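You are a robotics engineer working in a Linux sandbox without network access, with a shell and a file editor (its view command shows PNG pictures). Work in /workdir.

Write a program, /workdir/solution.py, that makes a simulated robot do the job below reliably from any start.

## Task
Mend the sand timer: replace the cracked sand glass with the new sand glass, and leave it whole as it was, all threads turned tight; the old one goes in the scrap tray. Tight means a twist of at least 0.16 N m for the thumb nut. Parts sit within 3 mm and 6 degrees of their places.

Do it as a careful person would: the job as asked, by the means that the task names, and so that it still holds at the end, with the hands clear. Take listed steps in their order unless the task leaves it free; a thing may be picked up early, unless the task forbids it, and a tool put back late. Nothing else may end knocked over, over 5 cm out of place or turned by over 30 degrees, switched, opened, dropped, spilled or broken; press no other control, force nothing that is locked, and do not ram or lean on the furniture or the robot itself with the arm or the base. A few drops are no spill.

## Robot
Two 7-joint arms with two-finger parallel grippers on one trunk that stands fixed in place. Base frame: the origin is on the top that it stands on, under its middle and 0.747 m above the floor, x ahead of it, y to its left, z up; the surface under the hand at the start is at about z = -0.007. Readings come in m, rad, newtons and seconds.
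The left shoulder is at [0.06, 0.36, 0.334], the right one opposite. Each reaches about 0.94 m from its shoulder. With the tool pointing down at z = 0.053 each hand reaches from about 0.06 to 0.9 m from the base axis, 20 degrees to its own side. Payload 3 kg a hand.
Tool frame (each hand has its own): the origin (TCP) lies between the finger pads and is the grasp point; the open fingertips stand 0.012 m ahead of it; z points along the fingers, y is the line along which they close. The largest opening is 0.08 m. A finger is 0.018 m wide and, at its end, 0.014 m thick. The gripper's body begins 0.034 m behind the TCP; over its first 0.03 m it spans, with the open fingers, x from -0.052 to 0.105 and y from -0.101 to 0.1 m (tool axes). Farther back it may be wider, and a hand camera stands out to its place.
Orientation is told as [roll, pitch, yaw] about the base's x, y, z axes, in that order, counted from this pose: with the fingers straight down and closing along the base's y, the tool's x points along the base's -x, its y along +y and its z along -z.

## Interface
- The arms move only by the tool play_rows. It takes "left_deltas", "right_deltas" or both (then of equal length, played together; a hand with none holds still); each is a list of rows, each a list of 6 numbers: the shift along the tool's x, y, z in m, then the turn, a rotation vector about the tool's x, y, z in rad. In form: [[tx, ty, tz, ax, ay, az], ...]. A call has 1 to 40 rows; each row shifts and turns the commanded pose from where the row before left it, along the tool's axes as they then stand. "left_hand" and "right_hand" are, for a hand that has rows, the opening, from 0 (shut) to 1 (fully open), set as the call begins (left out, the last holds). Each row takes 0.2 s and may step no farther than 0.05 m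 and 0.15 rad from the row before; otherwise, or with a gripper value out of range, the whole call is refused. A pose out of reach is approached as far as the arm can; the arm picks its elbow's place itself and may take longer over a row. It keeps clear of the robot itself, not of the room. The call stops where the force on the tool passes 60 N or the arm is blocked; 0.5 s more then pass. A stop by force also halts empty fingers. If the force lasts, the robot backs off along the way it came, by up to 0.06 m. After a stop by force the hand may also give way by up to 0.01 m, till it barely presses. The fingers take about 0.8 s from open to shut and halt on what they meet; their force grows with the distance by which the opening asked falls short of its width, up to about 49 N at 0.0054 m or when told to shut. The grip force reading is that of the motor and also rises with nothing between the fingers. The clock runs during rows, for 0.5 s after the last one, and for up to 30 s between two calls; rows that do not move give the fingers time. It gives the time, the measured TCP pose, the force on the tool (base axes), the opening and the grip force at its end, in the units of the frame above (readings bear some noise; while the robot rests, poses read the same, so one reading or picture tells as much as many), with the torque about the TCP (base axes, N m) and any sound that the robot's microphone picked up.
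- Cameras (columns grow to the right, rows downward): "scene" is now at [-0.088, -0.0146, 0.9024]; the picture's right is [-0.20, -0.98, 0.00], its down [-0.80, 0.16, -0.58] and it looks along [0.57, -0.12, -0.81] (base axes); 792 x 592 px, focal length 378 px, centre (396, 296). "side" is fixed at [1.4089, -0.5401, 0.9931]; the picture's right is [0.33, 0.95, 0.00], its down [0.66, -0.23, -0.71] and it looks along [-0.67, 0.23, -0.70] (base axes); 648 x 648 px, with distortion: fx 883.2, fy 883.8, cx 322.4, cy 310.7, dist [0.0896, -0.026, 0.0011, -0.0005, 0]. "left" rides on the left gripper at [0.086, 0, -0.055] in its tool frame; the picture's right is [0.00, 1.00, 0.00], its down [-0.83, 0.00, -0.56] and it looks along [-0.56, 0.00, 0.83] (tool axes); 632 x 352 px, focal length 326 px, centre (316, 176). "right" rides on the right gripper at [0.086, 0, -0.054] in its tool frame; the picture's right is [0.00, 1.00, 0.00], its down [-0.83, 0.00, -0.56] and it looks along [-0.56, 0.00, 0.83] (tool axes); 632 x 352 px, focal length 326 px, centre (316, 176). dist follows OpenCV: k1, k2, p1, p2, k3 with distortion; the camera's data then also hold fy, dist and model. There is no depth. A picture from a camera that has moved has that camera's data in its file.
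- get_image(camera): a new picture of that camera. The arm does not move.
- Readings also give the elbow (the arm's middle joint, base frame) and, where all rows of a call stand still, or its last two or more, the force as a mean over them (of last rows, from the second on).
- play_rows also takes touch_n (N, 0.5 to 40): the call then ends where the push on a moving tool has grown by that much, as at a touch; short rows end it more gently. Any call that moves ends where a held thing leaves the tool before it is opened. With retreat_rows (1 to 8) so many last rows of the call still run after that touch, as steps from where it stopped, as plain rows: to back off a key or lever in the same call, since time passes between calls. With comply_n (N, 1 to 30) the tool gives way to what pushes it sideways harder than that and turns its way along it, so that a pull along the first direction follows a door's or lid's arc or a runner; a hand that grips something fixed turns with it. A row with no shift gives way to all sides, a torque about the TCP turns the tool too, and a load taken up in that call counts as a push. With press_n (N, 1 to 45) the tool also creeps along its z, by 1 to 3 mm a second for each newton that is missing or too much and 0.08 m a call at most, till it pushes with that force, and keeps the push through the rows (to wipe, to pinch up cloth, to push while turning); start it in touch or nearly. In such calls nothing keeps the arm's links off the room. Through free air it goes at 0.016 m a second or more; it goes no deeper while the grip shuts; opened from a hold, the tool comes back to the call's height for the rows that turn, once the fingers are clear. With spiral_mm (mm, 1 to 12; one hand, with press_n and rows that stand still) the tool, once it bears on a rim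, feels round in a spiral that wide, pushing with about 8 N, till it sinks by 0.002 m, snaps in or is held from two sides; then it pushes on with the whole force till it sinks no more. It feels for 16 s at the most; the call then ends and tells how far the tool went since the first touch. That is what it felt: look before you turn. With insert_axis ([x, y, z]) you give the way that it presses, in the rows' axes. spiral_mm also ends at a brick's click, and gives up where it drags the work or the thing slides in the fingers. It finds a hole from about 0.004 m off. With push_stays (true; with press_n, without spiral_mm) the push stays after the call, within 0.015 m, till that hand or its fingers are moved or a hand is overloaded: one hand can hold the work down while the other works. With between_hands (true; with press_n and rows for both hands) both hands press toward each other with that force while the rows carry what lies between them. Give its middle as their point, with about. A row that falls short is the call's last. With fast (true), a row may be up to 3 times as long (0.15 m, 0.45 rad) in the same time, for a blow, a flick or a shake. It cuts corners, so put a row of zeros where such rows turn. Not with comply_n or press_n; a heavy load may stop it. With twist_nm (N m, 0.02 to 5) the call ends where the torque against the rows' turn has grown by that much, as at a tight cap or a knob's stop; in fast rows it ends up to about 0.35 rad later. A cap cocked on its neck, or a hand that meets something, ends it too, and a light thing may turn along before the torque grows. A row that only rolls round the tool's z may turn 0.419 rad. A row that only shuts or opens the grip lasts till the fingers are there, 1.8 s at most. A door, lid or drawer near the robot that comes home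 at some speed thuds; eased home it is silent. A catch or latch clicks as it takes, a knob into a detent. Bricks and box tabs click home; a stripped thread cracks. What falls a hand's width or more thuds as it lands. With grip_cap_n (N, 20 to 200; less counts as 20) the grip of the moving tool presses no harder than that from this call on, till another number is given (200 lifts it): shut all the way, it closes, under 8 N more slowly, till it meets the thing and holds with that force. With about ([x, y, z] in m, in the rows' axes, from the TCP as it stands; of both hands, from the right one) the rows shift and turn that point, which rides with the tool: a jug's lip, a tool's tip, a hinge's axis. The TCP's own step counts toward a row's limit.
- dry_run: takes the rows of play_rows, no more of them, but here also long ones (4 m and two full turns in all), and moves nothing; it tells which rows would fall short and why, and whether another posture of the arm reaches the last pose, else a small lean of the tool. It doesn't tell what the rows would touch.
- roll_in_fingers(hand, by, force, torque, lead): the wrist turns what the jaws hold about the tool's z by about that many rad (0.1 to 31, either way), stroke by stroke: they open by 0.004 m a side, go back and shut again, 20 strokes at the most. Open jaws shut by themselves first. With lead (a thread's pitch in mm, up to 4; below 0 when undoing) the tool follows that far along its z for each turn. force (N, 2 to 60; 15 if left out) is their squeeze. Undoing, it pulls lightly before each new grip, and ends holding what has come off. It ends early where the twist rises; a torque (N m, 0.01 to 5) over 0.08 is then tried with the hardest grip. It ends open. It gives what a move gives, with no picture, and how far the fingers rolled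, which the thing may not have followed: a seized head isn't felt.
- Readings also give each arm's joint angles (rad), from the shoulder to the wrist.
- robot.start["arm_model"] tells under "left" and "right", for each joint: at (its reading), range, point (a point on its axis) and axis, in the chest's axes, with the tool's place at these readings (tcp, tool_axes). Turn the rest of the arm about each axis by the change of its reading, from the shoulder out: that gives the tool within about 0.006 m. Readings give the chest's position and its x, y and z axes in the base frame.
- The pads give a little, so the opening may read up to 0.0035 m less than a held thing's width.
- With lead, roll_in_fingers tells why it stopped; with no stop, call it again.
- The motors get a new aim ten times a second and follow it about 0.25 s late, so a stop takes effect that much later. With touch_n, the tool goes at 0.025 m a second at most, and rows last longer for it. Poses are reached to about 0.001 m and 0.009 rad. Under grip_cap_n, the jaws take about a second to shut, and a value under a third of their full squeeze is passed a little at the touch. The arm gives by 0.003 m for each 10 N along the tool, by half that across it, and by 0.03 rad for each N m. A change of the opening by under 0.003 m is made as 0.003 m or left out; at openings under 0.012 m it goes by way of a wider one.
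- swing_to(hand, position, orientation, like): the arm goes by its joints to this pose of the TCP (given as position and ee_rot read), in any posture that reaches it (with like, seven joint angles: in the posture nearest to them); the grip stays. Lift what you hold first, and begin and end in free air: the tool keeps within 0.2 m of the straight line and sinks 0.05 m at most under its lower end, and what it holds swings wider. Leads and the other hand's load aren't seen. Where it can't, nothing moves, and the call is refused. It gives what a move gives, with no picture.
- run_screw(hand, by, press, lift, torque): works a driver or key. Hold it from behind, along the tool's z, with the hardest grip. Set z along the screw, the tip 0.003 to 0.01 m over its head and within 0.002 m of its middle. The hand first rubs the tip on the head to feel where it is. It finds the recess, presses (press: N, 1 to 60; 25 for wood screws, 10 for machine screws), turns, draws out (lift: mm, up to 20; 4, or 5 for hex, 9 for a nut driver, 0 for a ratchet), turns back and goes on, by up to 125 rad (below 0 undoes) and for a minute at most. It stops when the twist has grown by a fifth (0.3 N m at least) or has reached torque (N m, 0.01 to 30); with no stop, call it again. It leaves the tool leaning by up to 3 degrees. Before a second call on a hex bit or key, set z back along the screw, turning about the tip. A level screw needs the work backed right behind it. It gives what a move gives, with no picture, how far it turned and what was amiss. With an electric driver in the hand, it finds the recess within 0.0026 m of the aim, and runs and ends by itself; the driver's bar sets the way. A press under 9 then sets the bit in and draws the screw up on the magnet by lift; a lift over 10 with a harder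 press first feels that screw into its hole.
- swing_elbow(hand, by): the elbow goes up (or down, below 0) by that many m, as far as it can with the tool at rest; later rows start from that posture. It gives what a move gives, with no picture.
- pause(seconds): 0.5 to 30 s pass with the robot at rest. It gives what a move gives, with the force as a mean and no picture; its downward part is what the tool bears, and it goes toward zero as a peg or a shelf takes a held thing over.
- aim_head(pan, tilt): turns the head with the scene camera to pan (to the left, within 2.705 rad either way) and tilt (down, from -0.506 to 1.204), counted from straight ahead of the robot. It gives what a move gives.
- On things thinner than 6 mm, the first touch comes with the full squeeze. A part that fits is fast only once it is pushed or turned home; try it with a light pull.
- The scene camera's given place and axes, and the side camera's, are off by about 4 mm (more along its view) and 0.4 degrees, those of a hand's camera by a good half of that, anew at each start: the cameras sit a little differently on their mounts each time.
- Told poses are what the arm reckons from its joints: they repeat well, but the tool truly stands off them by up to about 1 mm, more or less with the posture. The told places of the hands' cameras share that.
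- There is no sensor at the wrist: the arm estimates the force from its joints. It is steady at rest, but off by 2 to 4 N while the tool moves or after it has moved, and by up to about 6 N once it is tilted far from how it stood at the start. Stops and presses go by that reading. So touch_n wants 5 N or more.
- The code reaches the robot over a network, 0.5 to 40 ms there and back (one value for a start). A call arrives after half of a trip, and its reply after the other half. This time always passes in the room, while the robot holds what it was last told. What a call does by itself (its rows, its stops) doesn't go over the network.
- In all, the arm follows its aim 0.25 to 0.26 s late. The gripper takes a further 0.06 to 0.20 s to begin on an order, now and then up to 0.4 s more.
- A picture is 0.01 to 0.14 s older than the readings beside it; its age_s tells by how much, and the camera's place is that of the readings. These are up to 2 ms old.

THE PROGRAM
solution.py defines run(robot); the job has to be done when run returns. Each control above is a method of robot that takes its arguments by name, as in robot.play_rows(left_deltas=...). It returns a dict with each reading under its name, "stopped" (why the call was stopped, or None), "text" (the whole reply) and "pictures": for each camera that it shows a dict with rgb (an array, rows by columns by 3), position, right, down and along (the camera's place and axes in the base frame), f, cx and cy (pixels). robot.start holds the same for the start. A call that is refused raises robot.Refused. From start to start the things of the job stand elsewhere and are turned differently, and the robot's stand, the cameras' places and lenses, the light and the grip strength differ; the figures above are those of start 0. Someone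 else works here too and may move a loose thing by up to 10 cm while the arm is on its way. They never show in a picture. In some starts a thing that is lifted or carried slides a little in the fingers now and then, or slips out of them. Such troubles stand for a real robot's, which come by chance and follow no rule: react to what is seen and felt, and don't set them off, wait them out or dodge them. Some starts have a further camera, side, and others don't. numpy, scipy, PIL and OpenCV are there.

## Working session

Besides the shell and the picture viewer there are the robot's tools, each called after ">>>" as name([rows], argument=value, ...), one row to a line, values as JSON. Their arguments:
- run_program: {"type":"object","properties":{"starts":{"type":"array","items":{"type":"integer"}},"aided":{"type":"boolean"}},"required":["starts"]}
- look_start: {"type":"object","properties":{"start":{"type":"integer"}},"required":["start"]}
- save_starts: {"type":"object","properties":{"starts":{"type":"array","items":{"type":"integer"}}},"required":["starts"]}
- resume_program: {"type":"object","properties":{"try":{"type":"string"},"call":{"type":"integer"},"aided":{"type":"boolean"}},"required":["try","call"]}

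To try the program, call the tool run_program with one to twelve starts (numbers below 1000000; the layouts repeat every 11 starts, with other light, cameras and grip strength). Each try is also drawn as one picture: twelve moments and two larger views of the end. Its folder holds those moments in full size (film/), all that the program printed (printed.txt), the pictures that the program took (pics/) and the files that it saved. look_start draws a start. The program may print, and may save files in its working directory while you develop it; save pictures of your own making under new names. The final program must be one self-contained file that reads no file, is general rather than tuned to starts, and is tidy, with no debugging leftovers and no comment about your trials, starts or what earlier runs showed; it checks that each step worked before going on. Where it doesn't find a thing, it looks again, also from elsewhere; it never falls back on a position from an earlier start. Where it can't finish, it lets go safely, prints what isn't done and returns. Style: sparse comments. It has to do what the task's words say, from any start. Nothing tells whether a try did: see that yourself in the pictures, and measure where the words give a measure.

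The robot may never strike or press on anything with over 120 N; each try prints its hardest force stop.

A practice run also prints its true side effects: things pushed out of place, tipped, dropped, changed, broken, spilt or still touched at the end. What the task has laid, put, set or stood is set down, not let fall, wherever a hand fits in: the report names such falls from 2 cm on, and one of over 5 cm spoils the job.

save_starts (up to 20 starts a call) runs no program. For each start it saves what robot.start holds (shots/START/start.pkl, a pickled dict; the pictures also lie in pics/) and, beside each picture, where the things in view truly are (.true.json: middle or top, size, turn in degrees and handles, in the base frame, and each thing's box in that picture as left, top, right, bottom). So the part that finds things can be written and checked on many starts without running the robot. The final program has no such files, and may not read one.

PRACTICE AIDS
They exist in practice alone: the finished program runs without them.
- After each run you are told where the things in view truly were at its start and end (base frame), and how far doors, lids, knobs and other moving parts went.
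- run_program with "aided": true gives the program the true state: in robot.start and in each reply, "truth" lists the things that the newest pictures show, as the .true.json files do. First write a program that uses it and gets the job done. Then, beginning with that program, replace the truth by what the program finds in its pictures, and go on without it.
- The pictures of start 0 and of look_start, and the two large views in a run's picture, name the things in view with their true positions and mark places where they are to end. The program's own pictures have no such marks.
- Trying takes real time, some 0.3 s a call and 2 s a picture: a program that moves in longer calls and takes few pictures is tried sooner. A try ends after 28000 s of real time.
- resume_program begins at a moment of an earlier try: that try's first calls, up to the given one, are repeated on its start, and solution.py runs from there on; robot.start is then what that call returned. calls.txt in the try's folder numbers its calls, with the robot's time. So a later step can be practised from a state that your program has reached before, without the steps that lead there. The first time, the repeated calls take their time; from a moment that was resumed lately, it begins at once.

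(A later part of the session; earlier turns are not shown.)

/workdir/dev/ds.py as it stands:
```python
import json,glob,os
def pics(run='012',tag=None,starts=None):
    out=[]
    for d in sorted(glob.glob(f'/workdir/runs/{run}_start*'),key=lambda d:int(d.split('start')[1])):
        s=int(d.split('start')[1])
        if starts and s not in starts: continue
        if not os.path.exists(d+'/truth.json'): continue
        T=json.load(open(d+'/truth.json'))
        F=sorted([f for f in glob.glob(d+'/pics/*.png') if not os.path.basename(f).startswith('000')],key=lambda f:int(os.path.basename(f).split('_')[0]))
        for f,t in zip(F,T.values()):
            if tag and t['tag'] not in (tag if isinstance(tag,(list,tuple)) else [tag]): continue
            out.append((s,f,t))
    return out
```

```bash
cd /workdir && cat src/f_job.py
```

```text
# ---------------------------------------------------------------- the job

PITCH, THREAD, STROKE, TIGHT = 0.001, 0.0061, 2 * Arm.TWIST, 0.16
FLAT = np.array([1.0, 1.0, 0.0])
LEANING = Rotation.from_rotvec([0, -0.95, 0]).as_matrix()
GIVE = 1 / 2500  # metres that the hand is sent deeper for each newton of push


class Job:
    def __init__(self, robot):
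        self.robot, self.readings = robot, dict(robot.start)
        self.arms = [Arm(robot, self.readings, side) for side in ("left", "right")]
        self.frame = Thing("timer", FRAME, 0.058, 0.183, 0.36, TURN / 3)
        self.tray = Thing("scrap tray", TRAY, 0.1, 0.03, 0.5, math.pi)
        self.nuts = [Thing(f"thumb nut {k + 1}", NUT, 0.012, NUT_H, 0.45, None, 0.0165, 0.023, 0.003) for k in range(3)]
        self.plate = Thing("top plate", PLATE, 0.058, PLATE_H, 0.45, TURN / 3, 0.0245, 0.0258, 0.008)
        self.cup = Thing("cup", CUP, 0.025, CUP_H, 0.45, None, 0.014, 0.0484, 0.0043)
        self.old = Thing("cracked glass", GLASS, 0.024, GLASS_H, 0.28, None, 0.118, 0.03, 0.007)
        self.new = Thing("new glass", GLASS + SAND, 0.024, GLASS_H, 0.35, None, 0.118, 0.03, 0.007)
        for nut, post in zip(self.nuts, POSTS):
            nut.seat = post + UP * NUT_Z
        self.plate.seat, self.cup.seat = UP * PLATE_Z, UP * CUP_Z
        self.old.seat = self.new.seat = UP * SEAT_Z
        self.fitted = {part: 0.0 for part in [self.old, self.cup, self.plate] + self.nuts}
        self.twists = {}
        self.bench = self.arm = self.home = None

    # -------- what stands where

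    def where(self, thing):
        if thing in self.fitted:
            return self.frame.pose @ upright(thing.seat + UP * self.fitted[thing])
        return thing.pose

    def model(self, thing, rough=False):
        """The solids by which a thing is known; the timer's loose-fitting parts only serve for a rough search."""
        if thing is not self.frame:
            return thing.solids
        solids = list(FRAME)
        for part, rise in self.fitted.items():
            if part in self.nuts:
                solids += moved(NUT, part.seat + UP * rise)
            elif part is self.plate and rough:
                solids += moved(DISC, part.seat)
            elif part in (self.plate, self.cup):
                solids += blind(moved(part.solids, part.seat))
        return solids

    def standing(self, but=None):
        things = [self.frame, self.tray, self.plate, self.cup, self.old, self.new] + self.nuts
        return [t for t in things if t.pose is not None and t not in self.fitted and t not in (but, self.arm.load)]

    def clearance(self, pose, but=None, arm=None):
        return self.bench.clearance((arm or self.arm).underside(pose), self.standing(but))

    def head_view(self, pan=None):
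        if pan is not None:
            self.readings.update(self.robot.aim_head(pan=pan, tilt=0.95))
        return View(self.robot.get_image(camera="scene")["pictures"]["scene"])

    def survey(self):
        for arm in self.arms:
            self.retire(arm)
        whole = self.model(self.frame, True)
        middle = np.array([0.5, 0.0, 0.0])
        for pan in (None, 0.0, -0.5, 0.5):
            view = self.head_view(pan)
            score, pose = search(view, whole, middle, 0.6, yaws(TURN / 3, 0.5), keep=6)[0]
            if score > self.frame.sure:
                self.frame.pose, self.bench = pose, Bench(view, pose.p)
                self.tray.pose, self.new.pose = (self.spot_from_afar(view, thing) for thing in (self.tray, self.new))
                if self.tray.pose and self.new.pose:
                    self.bench.raise_unknown([self.frame, self.tray, self.new])
                    return
        raise Trouble("the timer, the tray and the new glass aren't all to be seen")

    def spot_from_afar(self, view, thing):
        found = search(view, self.model(thing, True), np.array([0.5, 0, self.bench.z]), 0.6, thing.turns, keep=10)
        found = [(score, pose) for score, pose in found if score > 0.9 * thing.sure]
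        if thing is self.tray:
            rim = TRAY[0].profile
            found = [(score + 0.5 * self.bench.shows(self.bench.top, pose.apply(rim * [1.4, 1.3, 0.5])).mean()
                      - 0.5 * self.bench.shows(self.bench.top, pose.apply(rim * [0.6, 0.6, 0.5])).mean(), pose)
                     for score, pose in found]
        if thing is not self.frame:
            found = [(score, pose) for score, pose in found if np.linalg.norm(pose.p - self.frame.pose.p) > 0.05]
        return max(found, key=lambda item: item[0])[1] if found else None

    def look(self):
        view = self.arm.look()
        if self.arm.load:
            for s in self.arm.load.solids:
                view.cover((view.hand @ self.arm.held).apply(
                    s.at + np.concatenate([ring(r + 0.002, z) for r, z in s.profile])))
        return view

    def recognise(self, view, thing, radius=0.008):
        """Move a thing to where a picture shows it, if that is within radius of its last place."""
        wide = radius > 0.02
        turns = thing.turns if wide and thing.period else [thing.pose.R]
        rises = (-0.008, 0.0, 0.008) if radius > 0.1 else (0.0,)
        score, pose = search(view, self.model(thing, wide), thing.pose.p, radius, turns, rises, 6 if wide else 2)[0]
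        if score < thing.sure:
            return False
        yaw = thing.pose.yaw + wrap(pose.yaw - thing.pose.yaw, thing.period or TURN)
        pose = upright(np.r_[pose.p[:2], thing.pose.p[2]], yaw)
        thing.pose = refine([view], self.model(thing, wide), pose, [0.003, 0.003, 0, 0, 0, 0.05 * bool(thing.period)])[0]
        return True

    def overlooking(self, p, twist, height=0.34):
        """High over a place, leaning so that the camera looks nearly straight down; the elbow stays in front."""
        arm = self.arm
        outward = 0.07 * math.cos(twist - arm.sign * math.pi / 4)
        reach = np.clip(arm.reach(p) + outward, 0.32 + 0.48 * height, 0.73) - outward
        return arm.twisted(arm.around(reach, arm.bearing(p), self.bench.z + height), twist).nudged([0, 0, 0, 0, 0.35, 0])

    def seek(self, thing):
        """Look for a thing from high up and from several sides, then with the head."""
        for twist in np.array([0.8, 2.3, -0.8]) * self.arm.sign:
            self.travel(self.overlooking(thing.pose.p, twist))
            if self.recognise(self.look(), thing, 0.14):
                return
        self.retire(self.arm)
        pose = self.spot_from_afar(self.head_view(), thing)
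        if pose is None:
            raise Trouble(f"the {thing.name} isn't to be seen")
        thing.pose = upright(np.r_[pose.p[:2], thing.pose.p[2]], pose.yaw)

    def sight(self, thing, station):
        """Go to station(), a pose near the thing, until the thing is seen from there where it is thought to be."""
        for _ in range(5):
            self.travel(station())
            view, before = self.look(), thing.pose
            if not self.recognise(view, thing):
                if not self.recognise(view, thing, 0.04):
                    self.seek(thing)
            elif np.linalg.norm(thing.pose.p - before.p) < 0.006:
                return view
        raise Trouble(f"the {thing.name} can't be made out")

    def pinpoint(self, thing, station):
        """Come to station() by way of a view at right angles, since a camera is sure only across its view."""
        arm, solids = self.arm, self.model(thing)
        for _ in range(3):
            first = self.sight(thing, lambda: station().nudged([0, 0, 0, 0, 0, arm.aside(station())]))
            self.travel(station())
            views, pose = [first, self.look()], thing.pose
            if thing is not self.frame:
                shifts = np.outer(np.arange(-14, 15) * 0.001, unit(first.camera.p - pose.apply(UP * thing.height / 2)))
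                pose = Pose(pose.p + shifts[views[1].scan(solids, pose, shifts, 2.5).argmax()], pose.R)
            pose = refine(views, solids, pose, [0.003, 0.003, 0.001, 0, 0, 0.05 * bool(thing.period)])[0]
            if min(view.score(solids, pose) for view in views) > 0.8 * thing.sure:
                level = abs(pose.p[2] - thing.pose.p[2]) < 0.002
                thing.pose = Pose(np.r_[pose.p[:2], thing.pose.p[2]], pose.R) if level else pose
                return views
            self.seek(thing)
        raise Trouble(f"the {thing.name} can't be made out")

    # -------- getting about

    @staticmethod
    def outside(arm, pose):
        """The same wrist pose with the arm stretched out over the work, where it is free to lean and straighten."""
        above = arm.twisted(arm.around(0.62, arm.bearing(pose.p), 0.33), arm.twist(pose))
        return Pose(above.p, above.R @ turn_z(-pose.yaw) @ pose.R)

    def retire(self, arm):
        goal = arm.twisted(arm.around(0.52, 0.5 * arm.sign, 0.42), arm.sign * math.pi / 4)
        if arm.aim.tilt > 0.5:
            self.travel(self.outside(arm, arm.aim), arm)
        if self.arm:
            self.travel(goal, arm)
        else:
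            arm.move(goal, 0.045, 0.02)

    def travel(self, goal, arm=None):
        """Go to a pose, no higher than it takes to clear everything on the way."""
        arm = arm or self.arm
        start = arm.aim
        if np.linalg.norm((goal.p - start.p)[:2]) > 0.015 or abs(arm.twist(goal) - arm.twist(start)) > 0.1:
            way = arm.path(start, goal, 30)
            places = np.array([pose.p for pose in way])
            needed = places[:, 2] + [np.clip(0.01 - self.clearance(pose, arm=arm), 0, self.bench.z + 0.45 - pose.p[2]) for pose in way]
            apart = np.linalg.norm(places[:, None, :2] - places[:, :2], axis=2)
            heights = (needed - 0.8 * np.maximum(apart - 0.03, 0)).max(1)
            arm.rise_to(heights[0])
            arm.square_elbow()
            arm.glide(Pose(np.r_[goal.p[:2], heights[-1]], goal.R), 0.035, heights)
            arm.square_elbow()
        arm.move(goal, 0.03, 0.002)

    def roomiest(self, p, headings, but=None):
        """The hand's pose at p, out of several headings, with the most room and the least twist."""
        poses = [upright(p, heading) for heading in headings]
        poses = [pose for pose in poses if abs(self.arm.twist(pose)) <= Arm.TWIST + 0.05]
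        return max(poses, key=lambda pose: min(self.clearance(pose, but), 0.02)
                   - 0.002 * abs(self.arm.twist(pose) - self.arm.sign * 0.4))

    def use(self, *things):
        """Work with the arm that reaches these things best."""
        def strain(arm):
            reaches = np.array([arm.reach(self.where(thing).p) for thing in things])
            return np.abs(reaches - 0.53).max() + (reaches.max() > 0.77) - 0.12 * (arm is self.arm)

        self.switch_to(min(self.arms, key=strain))

    def switch_to(self, arm):
        if arm is not self.arm:
            if self.arm:
                self.retire(self.arm)
            self.arm = arm
        if not arm.calibrated:
            self.calibrate()

    def calibrate(self):
        """Find how the hand's camera really sits, from three sides of the timer and a touch on it."""
        arm, frame = self.arm, self.frame
        solids = self.model(frame)
        for _ in range(3):
            self.seek(frame)
            self.travel(arm.twisted(frame.pose.apply(UP * 0.245), TURN / 3))
            views = [self.look()]
            for _ in range(2):
                arm.roll(-TURN / 3)
                views.append(self.look())
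            turns = [frame.pose.R @ turn_z(a) for a in (-0.06, 0, 0.06)]
            found = [search(v, solids, frame.pose.p, 0.018, turns, np.arange(-5, 6) * 0.003)[0] for v in views]
            if min(score for score, _ in found) > frame.sure:
                break
        else:
            raise Trouble("the timer can't be made out")
        terms = np.concatenate([np.c_[np.eye(3), -v.camera.R] for v in views] + [np.c_[np.zeros((3, 3)), np.eye(3) / 10]])
        x = np.linalg.lstsq(terms, np.concatenate([pose.p for _, pose in found] + [np.zeros(3)]), rcond=None)[0]
        arm.mount = upright(x[3:])
        for view in views:
            view.camera = view.camera @ arm.mount
        pose, rest = refine(views, solids, Pose(x[:3], found[0][1].R), [0.003] * 3 + [0, 0, 0.05], [0.002] * 3 + [0.005] * 3)
        table = frame.pose.p[2] if any(a.calibrated for a in self.arms) else self.feel_table(pose)
        arm.mount = arm.mount @ rest @ upright(UP @ views[0].camera.R * (table - pose.p[2]))
        frame.pose = upright(np.r_[pose.p[:2], table], pose.yaw)
        arm.calibrated = True

    def feel_table(self, timer):
        arm, knob = self.arm, PLATE_Z + PLATE_H + Arm.TIP
        arm.jaws(0.0)
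        arm.move(Pose(timer.apply(UP * (knob + 0.014)), arm.pose.R), 0.02, 0.002)
        if arm.lower(upright(timer.apply(UP * (knob - 0.016)))) < 0.001:
            raise Trouble("the timer's knob isn't felt where it is seen")
        table = arm.pose.p[2] - knob
        arm.rise_to(table + knob + 0.04)
        self.bench.z = self.tray.pose.p[2] = table
        self.new.pose.p[2] = table + 0.008
        return table

    # -------- taking and setting down

    def headings(self, part):
        """Parts in the timer are held between two posts; so is the plate, which shows two of its holes then."""
        if part in self.fitted or part is self.plate:
            return self.where(part).yaw + np.arange(3) * TURN / 3
        return np.arange(24) * TURN / 24

    def grasp(self, part):
        arm = self.arm
        arm.jaws(0.0)
        if abs(arm.read("opening") - part.width + 0.001) > 0.004:
            arm.jaws(part.opening)
            return False
        part.pose = self.where(part)
        held = arm.pose.inverse() @ part.pose
        arm.load, arm.held = part, upright(held.p * [1, 0, 1], held.yaw)
        return True

    def take(self, part):
        arm = self.arm
        if part in self.nuts and part in self.fitted:
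            return self.unscrew(part)
        landmark = self.frame if part in self.fitted else part

        def station():
            p = self.where(part).apply(UP * part.grip)
            return self.roomiest(p, self.headings(part), landmark).nudged([0, 0, 0.06, 0, 0, 0])

        arm.jaws(max(part.opening, 0.035))
        self.pinpoint(landmark, station)
        hand = upright(self.where(part).apply(UP * part.grip), arm.aim.yaw)
        arm.move(hand.nudged([0, 0, 0.02, 0, 0, 0]), 0.02, 0.0007)
        if arm.lower(hand) > 0.002 or not self.grasp(part):
            raise Trouble(f"the {part.name} can't be gripped")
        self.fitted.pop(part, None)
        arm.shift(UP * 0.024, 8)
        arm.shift(UP * 0.02, 2)

    def gauge(self):
        """Measure how the load sits in the fingers."""
        arm, part = self.arm, self.arm.load
        view = arm.look()
        view.camera = view.hand.inverse() @ view.camera
        shifts = np.array([(x, 0, z) for x in np.arange(-12, 13) for z in np.arange(-16, 9)]) * 5e-4
        scores = view.scan(part.solids, arm.held, shifts, 2.0) - 10 * np.linalg.norm(shifts, axis=1)
        pose = Pose(arm.held.p + shifts[scores.argmax()], arm.held.R)
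        pose = refine([view], part.solids, pose, [0.002, 0.0003, 0.001, 0.01, 0.01, 0.05 * bool(part.period)])[0]
        return view.score(part.solids, pose), pose

    def set_down(self, goal, leeway):
        """Lower the load onto a pose and let go; if it is held up on the way, lift it again and say so."""
        arm = self.arm
        hand = goal @ arm.held.inverse()
        top = arm.pose.p[2]
        arm.move(Pose(np.r_[hand.p[:2], top], hand.R), 0.02, 0.001)
        arm.move(hand.nudged([0, 0, leeway + 0.004, 0, 0, 0]), 0.015, 0.0004)
        short = arm.lower(hand.nudged([0, 0, -0.004, 0, 0, 0])) - 0.004
        if short > 0.003:
            arm.rise_to(top, 0.01)
            return False
        self.let_go()
        return True

    def let_go(self):
        arm, part = self.arm, self.arm.load
        part.pose = arm.pose @ arm.held
        part.pose = upright(part.pose.p, part.pose.yaw)
        arm.load = None
        arm.jaws(part.opening)

    def park(self, part):
        arm = self.arm
        for place in self.bench.spots(part.radius + 0.035, self.standing(), self.frame.pose.p):
            place[2] = self.bench.z
            hand = self.roomiest(place + UP * part.grip, self.headings(self.cup))
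            aside = hand.nudged([0, 0, 0.06, 0, 0, -math.copysign(math.pi / 2, arm.twist(hand))])
            if 0.38 < arm.reach(place) < 0.74 and min(self.clearance(hand), self.clearance(aside)) > 0.012:
                break
        else:
            raise Trouble(f"there is no room for the {part.name}")
        self.travel(hand.nudged([0, 0, 0.045, 0, 0, 0]))
        self.gauge()
        if not self.set_down(upright(place, hand.yaw + arm.held.yaw), 0.004):
            raise Trouble(f"the {part.name} can't be set down")
        part.pose.p[2] = self.bench.z
        arm.shift(UP * 0.05, 3)

    def scrap(self, part):
        arm, tray = self.arm, self.tray
        self.sight(tray, lambda: arm.twisted(tray.pose.apply(UP * 0.2), arm.sign * 0.8) @ upright([-0.05, 0, 0]))
        place = tray.pose.apply(UP * 0.004)
        hand = self.roomiest(place + UP * part.grip, self.headings(self.cup), tray)
        self.travel(hand.nudged([0, 0, 0.045, 0, 0, 0]))
        self.gauge()
        if not self.set_down(upright(place, hand.yaw + arm.held.yaw), 0.004):
            raise Trouble(f"the {part.name} can't be set down")
        arm.shift(UP * 0.05, 3)

    def fit(self, part):
        """Set the glass, the cup or the plate in its place in the timer."""
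        arm, frame = self.arm, self.frame

        def station():
            p = frame.pose.apply(UP * (frame.height + 0.012 - arm.held.p[2]))
            return self.roomiest(p, frame.pose.yaw + np.arange(3) * TURN / 3, frame)

        for _ in range(4):
            self.pinpoint(frame, station)
            hand = arm.aim
            score, held = self.gauge()
            if score > part.sure:
                arm.held = held
            yaw = hand.yaw + arm.held.yaw
            if part.period:
                yaw += wrap(frame.pose.yaw - yaw, part.period)
            leeway = 0.021 if part is self.plate else 0.01
            if self.set_down(upright(frame.pose.apply(part.seat), yaw), leeway):
                self.fitted[part] = 0.0
                arm.rise_to(frame.pose.p[2] + 0.23)
                return
        raise Trouble(f"the {part.name} doesn't go into its place")
```

```bash
cd /workdir && cat src/g_nuts.py src/i_main.py dev/tail.py dev/m_truthfall.py
```

```text
    # -------- the nuts

    def at_nut(self, nut, twist, above=0.0):
        return self.arm.twisted(self.where(nut).apply(UP * (nut.grip + above)), twist)

    def inward(self, nut):
        return -unit(self.frame.pose.R @ (nut.seat * FLAT))

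    def nut_rise(self, nut, views):
        """How high a nut stands over its seat in two crossed views."""
        pose, shifts = self.where(nut), np.outer(np.arange(-16, 17) * 2.5e-4, UP)
        pose = Pose(pose.p + shifts[sum(view.scan(NUT, pose, shifts, 2.0) for view in views).argmax()], pose.R)
        pose = refine(views, NUT, pose, [5e-4, 5e-4, 0.002, 0, 0, 0])[0]
        if max(view.score(NUT, pose) for view in views) < 0.7 * nut.sure:
            raise Trouble(f"{nut.name} isn't seen on its stud")
        return self.frame.pose.local(pose.p)[2] - NUT_Z

    def reach_nut(self, nut, twist):
        arm = self.arm
        arm.jaws(nut.opening)
        views = self.pinpoint(self.frame, lambda: self.at_nut(nut, twist, 0.045))
        rise = self.nut_rise(nut, views)
        if abs(rise - self.fitted[nut]) > 0.0008:
            self.fitted[nut] = max(rise, 0.0)
        arm.move(self.at_nut(nut, twist, 0.02), 0.015, 0.001)
        if arm.lower(self.at_nut(nut, twist)) > 0.002:
            raise Trouble(f"the fingers don't go round {nut.name}")

    def follow(self, nut, views):
        """Find the timer again round the nut that is between the fingers; returns how far it has swung."""
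        before, axis = self.frame.pose, nut.seat * FLAT
        rough, fine = (moved(self.model(self.frame, flag), -axis) for flag in (True, False))
        stud = np.r_[self.arm.pose.p[:2], before.p[2]]
        for span in (0.7, math.pi):
            turns = [turn_z(before.yaw + a) for a in np.arange(-span, span, 0.05)]
            poses = [refine(views, rough, pose, [0.002, 0.002, 0.001, 0, 0, 0.05])[0]
                     for view in views for _, pose in search(view, rough, stud, 0.003, turns, keep=3)[:1]]
            score, pose = max(((np.mean([v.score(rough, pose) for v in views]), pose) for pose in poses), key=lambda x: x[0])
            if score > self.frame.sure:
                pose = refine(views, fine, Pose(np.r_[pose.p[:2], stud[2]], pose.R), [0.001, 0.001, 0, 0, 0, 0.02])[0]
                self.frame.pose = pose @ upright(-axis)
                return wrap(pose.yaw - before.yaw)
        raise Trouble("the timer is lost from sight")

    def grip_nut(self, nut):
        """A light push down and toward the middle keeps all three feet on the table, so the timer doesn't swing."""
        arm = self.arm
        arm.move(upright(self.at_nut(nut, 0).p, arm.aim.yaw), 0.005)
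        if abs(arm.jaws(0.0) - nut.width) > 0.004:
            raise Trouble(f"{nut.name} can't be gripped")
        arm.shift(0.0008 * self.inward(nut) - 4 * GIVE * UP)

    def turn_nut(self, nut, angle, **options):
        stopped = self.arm.roll(angle, UP * angle / TURN * PITCH, **options)
        if stopped:
            raise Trouble(f"{nut.name} doesn't turn: {stopped}")
        self.fitted[nut] = float(np.clip(self.fitted[nut] + angle / TURN * PITCH, 0, THREAD))

    def regrip(self, nut, twist):
        """Let a nut go and wind the wrist back; returns the timer's swing and the nut's height as they are seen."""
        arm = self.arm
        arm.ease(**{f"{arm.side}_hand": nut.opening / arm.SPAN})
        views = [self.look()]
        arm.wind(twist)
        views.append(self.look())
        return self.follow(nut, views), self.nut_rise(nut, views)

    def unscrew(self, nut):
        arm = self.arm
        self.reach_nut(nut, -Arm.TWIST)
        left = THREAD - self.fitted[nut] + 0.6 * PITCH
        for _ in range(20):
            self.grip_nut(nut)
            self.turn_nut(nut, STROKE)
            swing, rise = self.regrip(nut, -Arm.TWIST)
            left = max(left - (STROKE - swing) / TURN * PITCH, THREAD - rise - 0.0008)
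            if left < 0 and self.lift_nut(nut):
                return
        raise Trouble(f"{nut.name} doesn't come off")

    def lift_nut(self, nut):
        """Lift a nut a little, and on if the timer stays behind."""
        arm, before = self.arm, self.frame.pose
        arm.move(upright(self.at_nut(nut, 0).p, arm.aim.yaw), 0.005, 0.0007)
        if not self.grasp(nut):
            return False
        rise = self.fitted.pop(nut)
        arm.shift(UP * 0.008, 4)
        if self.recognise(self.look(), self.frame) and np.linalg.norm(self.frame.pose.p - before.p) < 0.003:
            arm.shift(UP * 0.025, 3)
            return True
        arm.shift(-UP * 0.008, 4)
        self.let_go()
        self.frame.pose, self.fitted[nut] = before, rise
        return False

    def start_nut(self, nut):
        """Set the held nut on its stud and give it its first turn."""
        arm, frame = self.arm, self.frame
        self.pinpoint(frame, lambda: arm.twisted(frame.pose.apply(nut.seat + UP * (0.035 + nut.grip)), Arm.TWIST))
        score, held = self.gauge()
        if score > nut.sure and np.linalg.norm(held.p - arm.held.p) > 0.001:
            arm.held = held
        hand = upright(frame.pose.apply(nut.seat + UP * THREAD), arm.aim.yaw + arm.held.yaw) @ arm.held.inverse()
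        arm.move(hand.nudged([0, 0, 0.007, 0, 0, 0]), 0.01, 0.0005)
        if arm.lower(hand.nudged([0, 0, -0.003, 0, 0, 0])) > 0.0055:
            raise Trouble(f"{nut.name} doesn't go onto its stud")
        arm.shift(0.0006 * self.inward(nut) - 2 * GIVE * UP)
        self.fitted[nut], arm.load = THREAD, None
        self.turn_nut(nut, -STROKE, about=arm.held.p)
        self.regrip(nut, Arm.TWIST)

    def screw_on(self, nut):
        """Run a nut down its stud to just short of its seat."""
        if nut in self.fitted:
            self.reach_nut(nut, Arm.TWIST)
        else:
            self.carry(nut, self.start_nut)
        for count in range(14):
            flats = min(math.floor(12 * self.fitted[nut] / PITCH - 0.8), 9)
            if flats <= 0:
                return self.arm.shift(UP * 0.045, 3)
            self.grip_nut(nut)
            self.turn_nut(nut, -flats * TURN / 12)
            swing, rise = self.regrip(nut, Arm.TWIST)
            self.fitted[nut] -= swing / TURN * PITCH
            if flats > 2 and abs(rise - self.fitted[nut]) > 0.0008:
                self.fitted[nut] = rise
            if swing < -0.3 and rise < PITCH:
                self.fitted[nut] = 0.0
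            if count > 2 and rise > THREAD - PITCH:
                break
        self.arm.shift(UP * 0.045, 3)
        self.unscrew(nut)
        raise Trouble(f"{nut.name} doesn't run down its thread")

    # -------- tightening

    def turn_timer(self, goal):
        """Turn the timer on the table by its knob."""
        arm, frame, plate = self.arm, self.frame, self.plate

        def station():
            half = wrap(goal.yaw - frame.pose.yaw) / 2
            poses = [self.where(plate) @ upright(UP * (plate.grip + 0.047), k * TURN / 6) for k in range(6)]
            return min(poses, key=lambda pose: abs(arm.twist(pose) + half))

        if abs(wrap(goal.yaw - frame.pose.yaw)) < 0.1:
            return
        arm.jaws(plate.width + 0.006)
        self.pinpoint(frame, station)
        hand = upright(self.where(plate).apply(UP * (plate.grip + 0.002)), arm.aim.yaw)
        arm.move(hand.nudged([0, 0, 0.02, 0, 0, 0]), 0.015, 0.0007)
        if arm.lower(hand) > 0.002 or abs(arm.jaws(0.0) - plate.width) > 0.004:
            raise Trouble("the timer's knob can't be gripped")
        by = (goal.p - frame.pose.p) * FLAT
        angle = wrap(goal.yaw - frame.pose.yaw)
        by = unit(by) * min(np.linalg.norm(by), 0.012 * abs(angle))
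        arm.roll(angle, by, rate=0.15)
        frame.pose = upright(frame.pose.p + by, goal.yaw)
        arm.ease()
        arm.jaws(plate.width + 0.006)
        arm.shift(UP * 0.045, 3)

    def beside(self, nut, heading, back=0.0):
        """The helping hand's pose with its fingers on both sides of a nut; it leans away from the working hand."""
        return upright(self.where(nut).p, heading) @ Pose(np.array([-0.004 - back, 0, 0.019 + back / 3]), LEANING)

    def twist_home(self, nut, felt):
        """Turn a nut in short strokes till felt(), the twist on it, is well over what counts as tight."""
        arm = self.arm
        start, wanted = arm.twist(arm.aim), 2 * TIGHT
        for _ in range(14):
            if abs(arm.jaws(0.0) - nut.width) > 0.004:
                raise Trouble(f"{nut.name} can't be gripped")
            twist = 0.0
            while twist < 2 * TIGHT and start - arm.twist(arm.aim) < TURN / 6 - 0.01:
                self.turn_nut(nut, -TURN / (36 if twist < 0.3 * TIGHT else 72))
                twist = max(twist, felt())
            arm.jaws(nut.opening)
            if twist >= wanted:
                return twist
            if twist > TIGHT:
                wanted = max(0.85 * wanted, 1.2 * TIGHT)
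            arm.wind(start)
        raise Trouble(f"{nut.name} doesn't get tight")

    def tighten(self, nut):
        """The timer is too light to bear the twist, so the left hand steadies it at the next nut and feels it there."""
        helper, other = self.arms[0], self.nuts[self.nuts.index(nut) - 1]
        line = nut.seat - other.seat
        slant = math.atan2(line[1], line[0])
        self.turn_timer(upright(self.home.p, helper.bearing(self.home.p) - 0.95 - slant))
        self.reach_nut(nut, self.arm.twist(upright(self.where(nut).p, self.frame.pose.yaw + slant + 7 * TURN / 12)))
        heading = self.frame.pose.yaw + slant
        ready = self.beside(other, heading, 0.13)
        helper.jaws(0.04)
        if helper.aim.tilt < 0.5:
            self.travel(self.outside(helper, ready), helper)
        self.travel(ready, helper)
        try:
            helper.move(self.beside(other, heading, 0.025), 0.02, 0.001)
            helper.move(self.beside(other, heading), 0.005, 0.001)
            idle, lever = np.array(helper.read("ft_force")), np.cross(UP, self.frame.pose.R @ line)
            helper.jaws(other.width + 0.003)
            self.twists[nut] = self.twist_home(nut, lambda: float((helper.read("ft_force") - idle) @ lever))
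        finally:
            helper.jaws(0.04)
            helper.move(ready, 0.02)
        self.fitted[nut] = 0.0
        self.arm.shift(UP * 0.045, 3)

    # -------- all of it

    def back_off(self):
        arm = self.arm
        arm.ease()
        if not arm.load and arm.read("gripper_force") > 5:
            arm.jaws(arm.read("opening") + 0.007)
        arm.shift(UP * np.clip(self.bench.z + 0.33 - arm.pose.p[2], 0, 0.045), 6)

    def persist(self, step, *args):
        """Do a step; after a mishap, get clear and go at it again."""
        trouble = None
        for _ in range(7):
            try:
                if trouble:
                    self.back_off()
                return step(*args)
            except Dropped:
                trouble = Trouble(f"the {self.arm.load.name} slipped out of the fingers")
                self.lose_load()
            except Trouble as mishap:
                trouble = mishap
            print(f"Mishap: {trouble}")
        raise trouble

    def lose_load(self):
        arm, part = self.arm, self.arm.load
        part.pose, part.fallen, arm.load = arm.pose @ arm.held, True, None

    def carry(self, part, put):
        if part.fallen:
            self.find_fallen(part)
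        if self.arm.load is not part:
            self.take(part)
        put(part)

    def mend(self):
        self.survey()
        self.use(self.frame, self.tray)
        self.home = self.frame.pose
        for part in self.nuts + [self.plate, self.cup]:
            self.persist(self.carry, part, self.park)
        self.persist(self.carry, self.old, self.scrap)
        self.use(self.frame, self.new)
        self.persist(self.carry, self.new, self.fit)
        self.use(self.frame, self.cup, self.plate, *self.nuts)
        for part in (self.cup, self.plate):
            self.persist(self.carry, part, self.fit)
        for nut in self.nuts:
            self.persist(self.screw_on, nut)
        self.switch_to(self.arms[1])
        for nut in self.nuts:
            self.persist(self.tighten, nut)
        self.persist(self.turn_timer, self.home)
        for arm in self.arms:
            self.retire(arm)


def run(robot):
    Job(robot).mend()


# ================= development only
import json, traceback, time, pickle
LOG = open('log.txt', 'w')
def fm(v, k=1000, d=1): return '[' + ','.join('%.*f' % (d, x * k) for x in np.ravel(v)) + ']'
def show(x):
    if isinstance(x, Pose): return fm(x.p) + 'y%.1f' % math.degrees(x.yaw) + ('t%.1f' % math.degrees(x.tilt) if x.tilt > 0.002 else '')
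    if isinstance(x, Thing): return x.name
    if isinstance(x, (float, np.floating)): return '%.4g' % x
    if isinstance(x, np.ndarray): return fm(x)
    if isinstance(x, (tuple, list)): return '(' + ' '.join(show(y) for y in x[:6]) + ')'
    if isinstance(x, View): return 'view%d' % getattr(x, 'n', 0)
    if isinstance(x, Arm): return x.side
    if callable(x): return getattr(x, '__name__', 'f')
    return str(x)[:60]
DEPTH = [0]
def log(*a): print(' ' * DEPTH[0] + ' '.join(map(str, a)), file=LOG, flush=True)
class Spy:
    def __init__(s, robot): s.r, s.start, s.Refused, s.n, s.truth, s.t, s.pics = robot, robot.start, robot.Refused, 0, None, 0, []
    def __getattr__(s, name):
        def call(**k):
            o = getattr(s.r, name)(**k); s.n += 1; s.t = o.get('time_s', s.t)
            s.truth = o.get('truth', s.truth)
            if name == 'play_rows':
                h = 'left' if 'left_deltas' in k else 'right'; rows = np.array(k[h + '_deltas'])
                ex = {a: b for a, b in k.items() if 'deltas' not in a}
                L = [l for l in o['text'].split('\n') if not l.startswith(('right', 'chest', 'head', 'left', 'time', 'stops so'))]
                log('.', s.n, 't%.0f' % s.t, h[0], len(rows), fm(rows[:, :3].sum(0)), '%.2f' % rows[:, 5].sum(), *['%s=%s' % (a[-5:], show(b)) for a, b in ex.items()], '> p', fm(o[h + '_position']), fm(o[h + '_ee_rot'], 57.3), 'F', fm(o[h + '_ft_force'], 1), 'q', fm(o[h + '_joint angles'][:3], 1, 2), 'o%.1f' % (o[h + '_opening'] * 1000), 'g%.0f' % o[h + '_gripper_force'], *[l[:110] for l in L])
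            else:
                s.pics.append(dict(n=s.n, name=name, truth=s.truth))
                log('.', s.n, name, *list(k.values())[:1], fm(o[k['hand'] + '_joint angles'], 1, 2) + str(o['stopped'] or '') if name == 'swing_to' else ' '.join('%s%sy%g%s' % (t['name'][:5], fm(t['centre'], d=0), t['yaw'], 't%g' % t['tilt'] if t.get('tilt') else '') for t in s.truth or [] if 'yaw' in t and 'centre' in t and t['name'][:7] not in ('timer l', 'scrap t', 'spares ')))
            return o
        return call
def trace(cls, name, pre=False, extra=None):
    f = getattr(cls, name)
    def g(self, *a, **k):
        if pre: log('>', name, *map(show, a))
        DEPTH[0] += pre
        try: r = f(self, *a, **k)
        finally: DEPTH[0] -= pre
        if not pre or r is not None: log('=', name, *map(show, a), '->', show(r), extra(self, *a) if extra else '')
        return r
    setattr(cls, name, g)
for name in 'survey calibrate seek take park scrap fit unscrew screw_on start_nut turn_timer tighten recover set_upright find_fallen check'.split():
    if hasattr(Job, name): trace(Job, name, True)
NAMES = {'timer': ('timer frame', 0.0853, 90), 'top plate': ('top plate', 0.013, 90), 'new glass': ('new sand glass', 0.058, 0), 'cracked glass': ('cracked sand glass', 0.058, 0), 'thumb nut': ('thumb nut', 0.01, 0)}
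def true_of(job, thing, near=None):
    name, dz, dy = NAMES.get(thing.name.rstrip(' 123'), (thing.name, 0, 0))
    c = [t for t in job.robot.truth or [] if name in t['name'] and 'centre' in t]
    if not c: return None
    near = job.where(thing).p if near is None else near
    t = min(c, key=lambda t: np.linalg.norm(np.array(t['centre']) - near))
    return upright(np.array(t['centre']) - UP * dz, math.radians(t['yaw'] + dy)), t.get('tilt', 0)
def terr(job, thing=None, pose=None):
    thing = thing or job.frame; pose = pose or job.where(thing); t = true_of(job, thing, pose.p)
    return 'ERR%sy%.1f t%g' % (fm(pose.p - t[0].p), math.degrees(wrap(pose.yaw - t[0].yaw, thing.period or 1e-9)), t[1]) if t else ''
LAST = [0, 0]
_search = search
def search(*a, **k):
    r = _search(*a, **k); LAST[:] = r[0] if r else (0, 0); return r
trace(Job, 'recognise', extra=lambda s, v, t, *a: 's%.2f %s' % (LAST[0], show(t.pose)))
trace(Job, 'pinpoint', extra=lambda s, t, *a: show(t.pose) + ' ' + terr(s, t))
trace(Job, 'gauge', extra=lambda s, *a: 'was ' + show(s.arm.held) + (lambda t: ' TRUE ' + fm(s.arm.pose.local(t[0].p)) + 't%g' % t[1] if t else '')(true_of(s, s.arm.load, s.arm.pose.p)))
trace(Job, 'follow', extra=lambda s, n, *a: 's%.2f rise %.2f nut %s %s' % (LAST[0], s.fitted[n] * 1000, show(s.where(n)), terr(s)))
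for name in 'feel_table spot_from_afar set_down grasp nut_rise lift_nut twist_home'.split():
    if hasattr(Job, name): trace(Job, name)
trace(Arm, 'lower')
_play = Arm.play
def play(self, rows, **k):
    try: return _play(self, rows, **k)
    finally: log('~', fm(self.pose.p - self.aim.p))
Arm.play = play
def run(robot):
    spy = Spy(robot); job = Job(spy); t0 = time.time()
    try:
        main(job)
        print('done', spy.n, 'calls', spy.t, 's')
    except Exception as e:
        log(traceback.format_exc()); print('FAILED', spy.n, spy.t, repr(e)[:200], traceback.format_exc().strip().split('\n')[-4].strip()[-60:])
    log('mounts', *[fm(a.mount.p) + fm(Rotation.from_matrix(a.mount.R).as_rotvec(), 57.3, 2) for a in job.arms], 'real', time.time() - t0)
    json.dump(spy.pics, open('pics.json', 'w'))
    json.dump({a.side: [a.mount.p.tolist(), a.mount.R.tolist()] for a in job.arms}, open('mounts.json', 'w'))
def main(job): job.mend()
def find_fallen(self,part):
    arm=self.arm; p0=part.pose
    part.pose=upright(np.r_[p0.p[:2],self.bench.z]); arm.jaws(0.08)
    for tw in (0.8,2.3):
        self.travel(self.overlooking(p0.p,tw*arm.sign,0.26)); self.look()
    q,t=true_of(self,part,part.pose.p); print('FELL',self.robot.n,part.name,'from',show(p0),'to',show(q),'tilt',t)
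    if t>5: raise RuntimeError('lying')
    part.pose=q; part.fallen=False
    if np.linalg.norm(self.frame.pose.apply(part.seat)-q.p)<0.008: self.fitted[part]=self.frame.pose.local(q.p)[2]-part.seat[2]
Job.find_fallen=find_fallen
NAMES['cup']=('cup',0.0055,0)
```

View /workdir/start0/pics/000_scene.png

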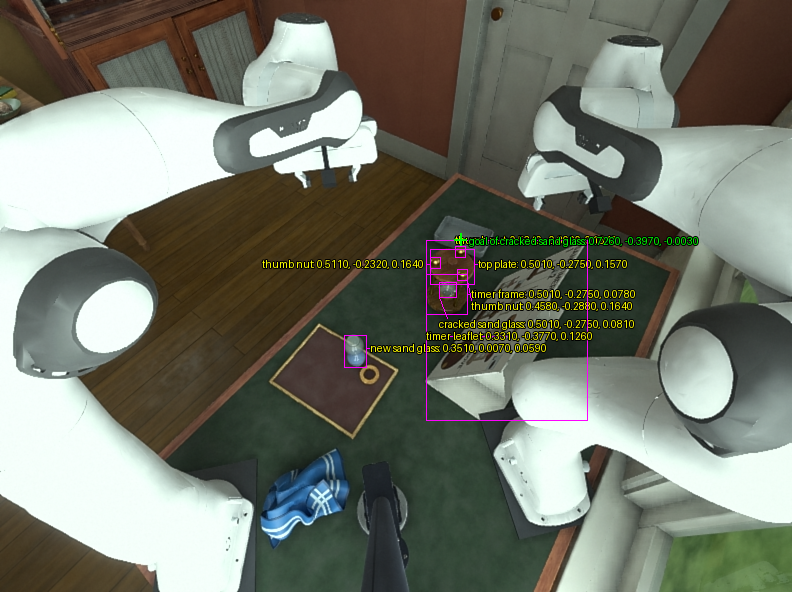

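```bash
cd /workdir && ls runs/020_start1 runs/020_start1/film | head -40; cat v/l.sh v/log.py v/pic.py; cat dev/vis.py; cat dev/g_nuts_single.py | head -90
```

```text
runs/020_start1:
calls.txt
film
film.png
log.txt
mounts.json
pics
pics.json
printed.txt
solution.py

runs/020_start1/film:
00_0s.png
01_55s.png
02_89s.png
03_143s.png
04_223s.png
05_311s.png
06_483s.png
07_635s.png
08_786s.png
09_971s.png
10_1138s.png
11_1386s.png
#!/bin/bash
# run_start fromline toline [filter]
sed -n "$2,$3p" /workdir/runs/$1/log.txt | grep -v "^ *~" | grep -v "${4:-NOTHING}" | sed -e 's/^ *//; s/ get_image .*/ img/; s/ q \[[^]]*\]//; s/(view0 view0)//; s/view0 //; s/<lambda> //; s/stopped in row \([0-9]*\) ([a-z]* hand): the force on the tool changed.*/TOUCH\1/; s/thumb nut /n/g; s/^\. \([0-9]*\) t[0-9]* [rl] [0-9]* \[[^]]*\] [-0-9.]* /\1 /; s/> p //; s/uch_n=5 //; s/  */ /g' | cut -c1-${W:-150}
import sys,re
f,a,b=sys.argv[1],int(sys.argv[2]),int(sys.argv[3]); mode=sys.argv[4] if len(sys.argv)>4 else ''
n=0
for l in open(f'/workdir/runs/{f}/log.txt'):
    l=l.strip(); m=re.match(r'\. (\d+) ',l)
    if m: n=int(m.group(1))
    if not a<=n<=b: continue
    if 'get_image' in l:
        if 'T' not in mode: continue
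        l=re.sub(r'(new s|crack|top p)\[[^ ]*','',l) if 'A' not in mode else l
        l=l.replace('get_image','img').replace('thumb','n')
    elif m and 'p' not in mode and not ('s' in mode and ('stopped' in l or 'leant' in l)): continue
    if l.startswith('~') and 'e' not in mode: continue
    if l.startswith(('File','~~','raise','Traceback')) and not l.startswith('~ '): continue
    if 'recognise' in l and 'r' not in mode: continue
    l=l.replace('thumb nut ','n').replace('view0 ','').replace('the force on the tool changed by as much as was asked','touch').replace('(right hand)','').replace('(left hand)','')
    l=re.sub(r'; the comm.*','',l); l=re.sub(r' +',' ',l)
    print(l[:230])
import json,glob
def pic(run,n):
    P=[p for p in json.load(open(f'/workdir/runs/{run}/pics.json')) if p['name']=='get_image']
    F=sorted((f for f in glob.glob(f'/workdir/runs/{run}/pics/*.png') if not f.split('/')[-1].startswith('000_')),key=lambda f:int(f.split('/')[-1].split('_')[0]))
    assert len(P)==len(F),(len(P),len(F))
    i=min(range(len(P)),key=lambda i:abs(P[i]['n']-n)); return F[i],P[i]
if __name__=='__main__':
    import sys; from mont import mont
    ns=list(map(int,sys.argv[3:])); mont([pic(sys.argv[1],n)[0] for n in ns],int(sys.argv[2]),'/tmp/m.png',1,[str(pic(sys.argv[1],n)[1]['n']) for n in ns])
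import sys,json,glob,pickle
sys.path[:0]=['/workdir/dev','/workdir/v']
exec(''.join(open(f).read() for f in sorted(glob.glob('/workdir/src/[a-z]_*.py'))))
import ov
from ds import pics
from mont import mont
def lv(f): return View(ov.load(f))
def draw(v,items,s=2,edges=False,box=None):
    im=cv2.resize(v.rgb[:,:,::-1],None,fx=s,fy=s,interpolation=cv2.INTER_CUBIC)
    if edges:
        v.find_edges()
        for u in v.edges: cv2.circle(im,tuple(np.int32((u+0.5)*s)),0,(255,255,0),-1)
    for so,po in items:
        pts,n,e,gap,o=v.match(so,po)
        for u,g in zip(v.project(po.apply(pts)),gap): cv2.circle(im,tuple(np.int32((u+0.5)*s)),1,(0,255,0) if g<1.6 else (0,0,255),-1)
    if box: im=im[box[1]*s:box[3]*s,box[0]*s:box[2]*s]
    return im
def T(t,name,i=0): return [x for x in t['truth'] if x['name']==name][i]
def tframe(t):
    f=T(t,'timer frame'); return upright(np.array(f['centre'])-[0,0,0.0853],math.radians(f['yaw']+90))
def timer(nuts=(0,1,2)):
    s=moved(DISC,UP*PLATE_Z)+FRAME
    for k in nuts: s=s+moved(NUT,POSTS[k]+UP*NUT_Z)
    return s
def grid(r,step,rz=0,sz=None):
    a=np.arange(-r,r+1e-9,step); z=np.arange(-rz,rz+1e-9,sz or step)
    return np.stack(np.meshgrid(a,a,z),-1).reshape(-1,3)
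def single(v,S,p,r=0.009,rz=0.009):
    g=grid(r,0.001,rz,0.0015); sc=v.scan(S,p,g,2.5); p=Pose(p.p+g[sc.argmax()],p.R)
    return refine([v],S,p,[.003,.003,.003,0,0,.05])[0]
def calib(vs,S,p0):
    P=[single(v,S,p0) for v in vs]
    A=np.concatenate([np.c_[np.eye(3),-v.camera.R] for v in vs]+[np.c_[np.zeros((3,3)),np.eye(3)*0.1]])
    x=np.linalg.lstsq(A,np.concatenate([q.p for q in P]+[np.zeros(3)]),rcond=None)[0]
    m0=upright(x[3:])
    for v in vs: v.camera=v.camera@m0
    q,m=refine(vs,S,Pose(x[:3],P[0].R),[.003,.003,.003,0,0,.05],[.002]*3+[.005]*3)
    for v in vs: v.camera=v.camera@m
    return q,m0@m
def shape_stats(items,names):
    acc={}
    for v,S,q in items:
        pts,n,e,gap,o=v.match(S,q)
        u=v.project(q.apply(pts)); res=((e-u)*n).sum(1)
        at=np.array([S[i//100].at for i in o]); rad=unit((pts-at)*[1,1,0])
        jr=((v.project(q.apply(pts+1e-3*rad))-u)*n).sum(1); jz=((v.project(q.apply(pts+1e-3*UP))-u)*n).sum(1)
        for i in range(len(o)):
            key=(names[o[i]//100],o[i]%100,tuple(np.round(S[o[i]//100].profile[o[i]%50]*1000,2).tolist()))
            acc.setdefault(key,[]).append((jr[i],jz[i],res[i],gap[i]))
    for key in sorted(acc):
        a=np.array(acc[key]); ok=a[:,3]<3.0
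        if ok.sum()<10: print(key,len(a),'few'); continue
        r=least_squares(lambda x:np.r_[a[ok,:2]@x-a[ok,2],x*1.0],[0,0],loss='cauchy',f_scale=0.5)
        print(key,len(a),'hit %.2f'%(a[:,3]<1.6).mean(),'dr %.2f dz %.2f'%tuple(r.x),'mad %.2f'%np.median(np.abs(r.fun)))

    # -------- the nuts

    def at_nut(self, nut, twist, above=0.0):
        return self.arm.twisted(self.where(nut).apply(UP * (nut.grip + above)), twist)

    def inward(self, nut):
        return -unit(self.frame.pose.R @ (nut.seat * FLAT))

    def nut_rise(self, nut, views):
        """How high a nut stands over its seat in two crossed views."""
        pose, shifts = self.where(nut), np.outer(np.arange(-16, 17) * 2.5e-4, UP)
        pose = Pose(pose.p + shifts[sum(view.scan(NUT, pose, shifts, 2.0) for view in views).argmax()], pose.R)
        pose = refine(views, NUT, pose, [5e-4, 5e-4, 0.002, 0, 0, 0])[0]
        if max(view.score(NUT, pose) for view in views) < 0.7 * nut.sure:
            raise Trouble(f"{nut.name} isn't seen on its stud")
        return self.frame.pose.local(pose.p)[2] - NUT_Z

    def reach_nut(self, nut, twist):
        arm = self.arm
        arm.jaws(nut.opening)
        views = self.pinpoint(self.frame, lambda: self.at_nut(nut, twist, 0.045))
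        rise = self.nut_rise(nut, views)
        if abs(rise - self.fitted[nut]) > 0.0008:
            self.fitted[nut] = max(rise, 0.0)
        arm.move(self.at_nut(nut, twist, 0.02), 0.015, 0.001)
        if arm.lower(self.at_nut(nut, twist)) > 0.002:
            raise Trouble(f"the fingers don't go round {nut.name}")

    def follow(self, nut, views):
        """Find the timer again round the nut that is between the fingers; returns how far it has swung."""
        before, axis = self.frame.pose, nut.seat * FLAT
        rough, fine = (moved(self.model(self.frame, flag), -axis) for flag in (True, False))
        stud = np.r_[self.arm.pose.p[:2], before.p[2]]
        for span in (0.7, math.pi):
            turns = [turn_z(before.yaw + a) for a in np.arange(-span, span, 0.05)]
            poses = [refine(views, rough, pose, [0.002, 0.002, 0.001, 0, 0, 0.05])[0]
                     for view in views for _, pose in search(view, rough, stud, 0.003, turns, keep=3)[:1]]
            score, pose = max(((np.mean([v.score(rough, pose) for v in views]), pose) for pose in poses), key=lambda x: x[0])
            if score > self.frame.sure:
                pose = refine(views, fine, Pose(np.r_[pose.p[:2], stud[2]], pose.R), [0.001, 0.001, 0, 0, 0, 0.02])[0]
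                self.frame.pose = pose @ upright(-axis)
                return wrap(pose.yaw - before.yaw)
        raise Trouble("the timer is lost from sight")

    def grip_nut(self, nut):
        """A light push down and toward the middle keeps all three feet on the table, so the timer doesn't swing."""
        arm = self.arm
        arm.move(upright(self.at_nut(nut, 0).p, arm.aim.yaw), 0.005)
        if abs(arm.jaws(0.0) - nut.width) > 0.004:
            raise Trouble(f"{nut.name} can't be gripped")
        arm.shift(0.0008 * self.inward(nut) - 4 * GIVE * UP)

    def turn_nut(self, nut, angle, **options):
        stopped = self.arm.roll(angle, UP * angle / TURN * PITCH, **options)
        if stopped:
            raise Trouble(f"{nut.name} doesn't turn: {stopped}")
        self.fitted[nut] = float(np.clip(self.fitted[nut] + angle / TURN * PITCH, 0, THREAD))

    def regrip(self, nut, twist):
        """Let a nut go and wind the wrist back; returns the timer's swing and the nut's height as they are seen."""
        arm = self.arm
        arm.ease(**{f"{arm.side}_hand": nut.opening / arm.SPAN})
        views = [self.look()]
        arm.wind(twist)
        views.append(self.look())
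        return self.follow(nut, views), self.nut_rise(nut, views)

    def unscrew(self, nut):
        arm = self.arm
        self.reach_nut(nut, -Arm.TWIST)
        left = THREAD - self.fitted[nut] + 0.6 * PITCH
        for _ in range(20):
            self.grip_nut(nut)
            self.turn_nut(nut, STROKE)
            swing, rise = self.regrip(nut, -Arm.TWIST)
            left = max(left - (STROKE - swing) / TURN * PITCH, THREAD - rise - 0.0008)
            if left < 0 and self.lift_nut(nut):
                return
        raise Trouble(f"{nut.name} doesn't come off")

    def lift_nut(self, nut):
        """Lift a nut a little, and on if the timer stays behind."""
        arm, before = self.arm, self.frame.pose
        arm.move(upright(self.at_nut(nut, 0).p, arm.aim.yaw), 0.005, 0.0007)
        if not self.grasp(nut):
            return False
        rise = self.fitted.pop(nut)
        arm.shift(UP * 0.008, 4)
        if self.recognise(self.look(), self.frame) and np.linalg.norm(self.frame.pose.p - before.p) < 0.003:
```

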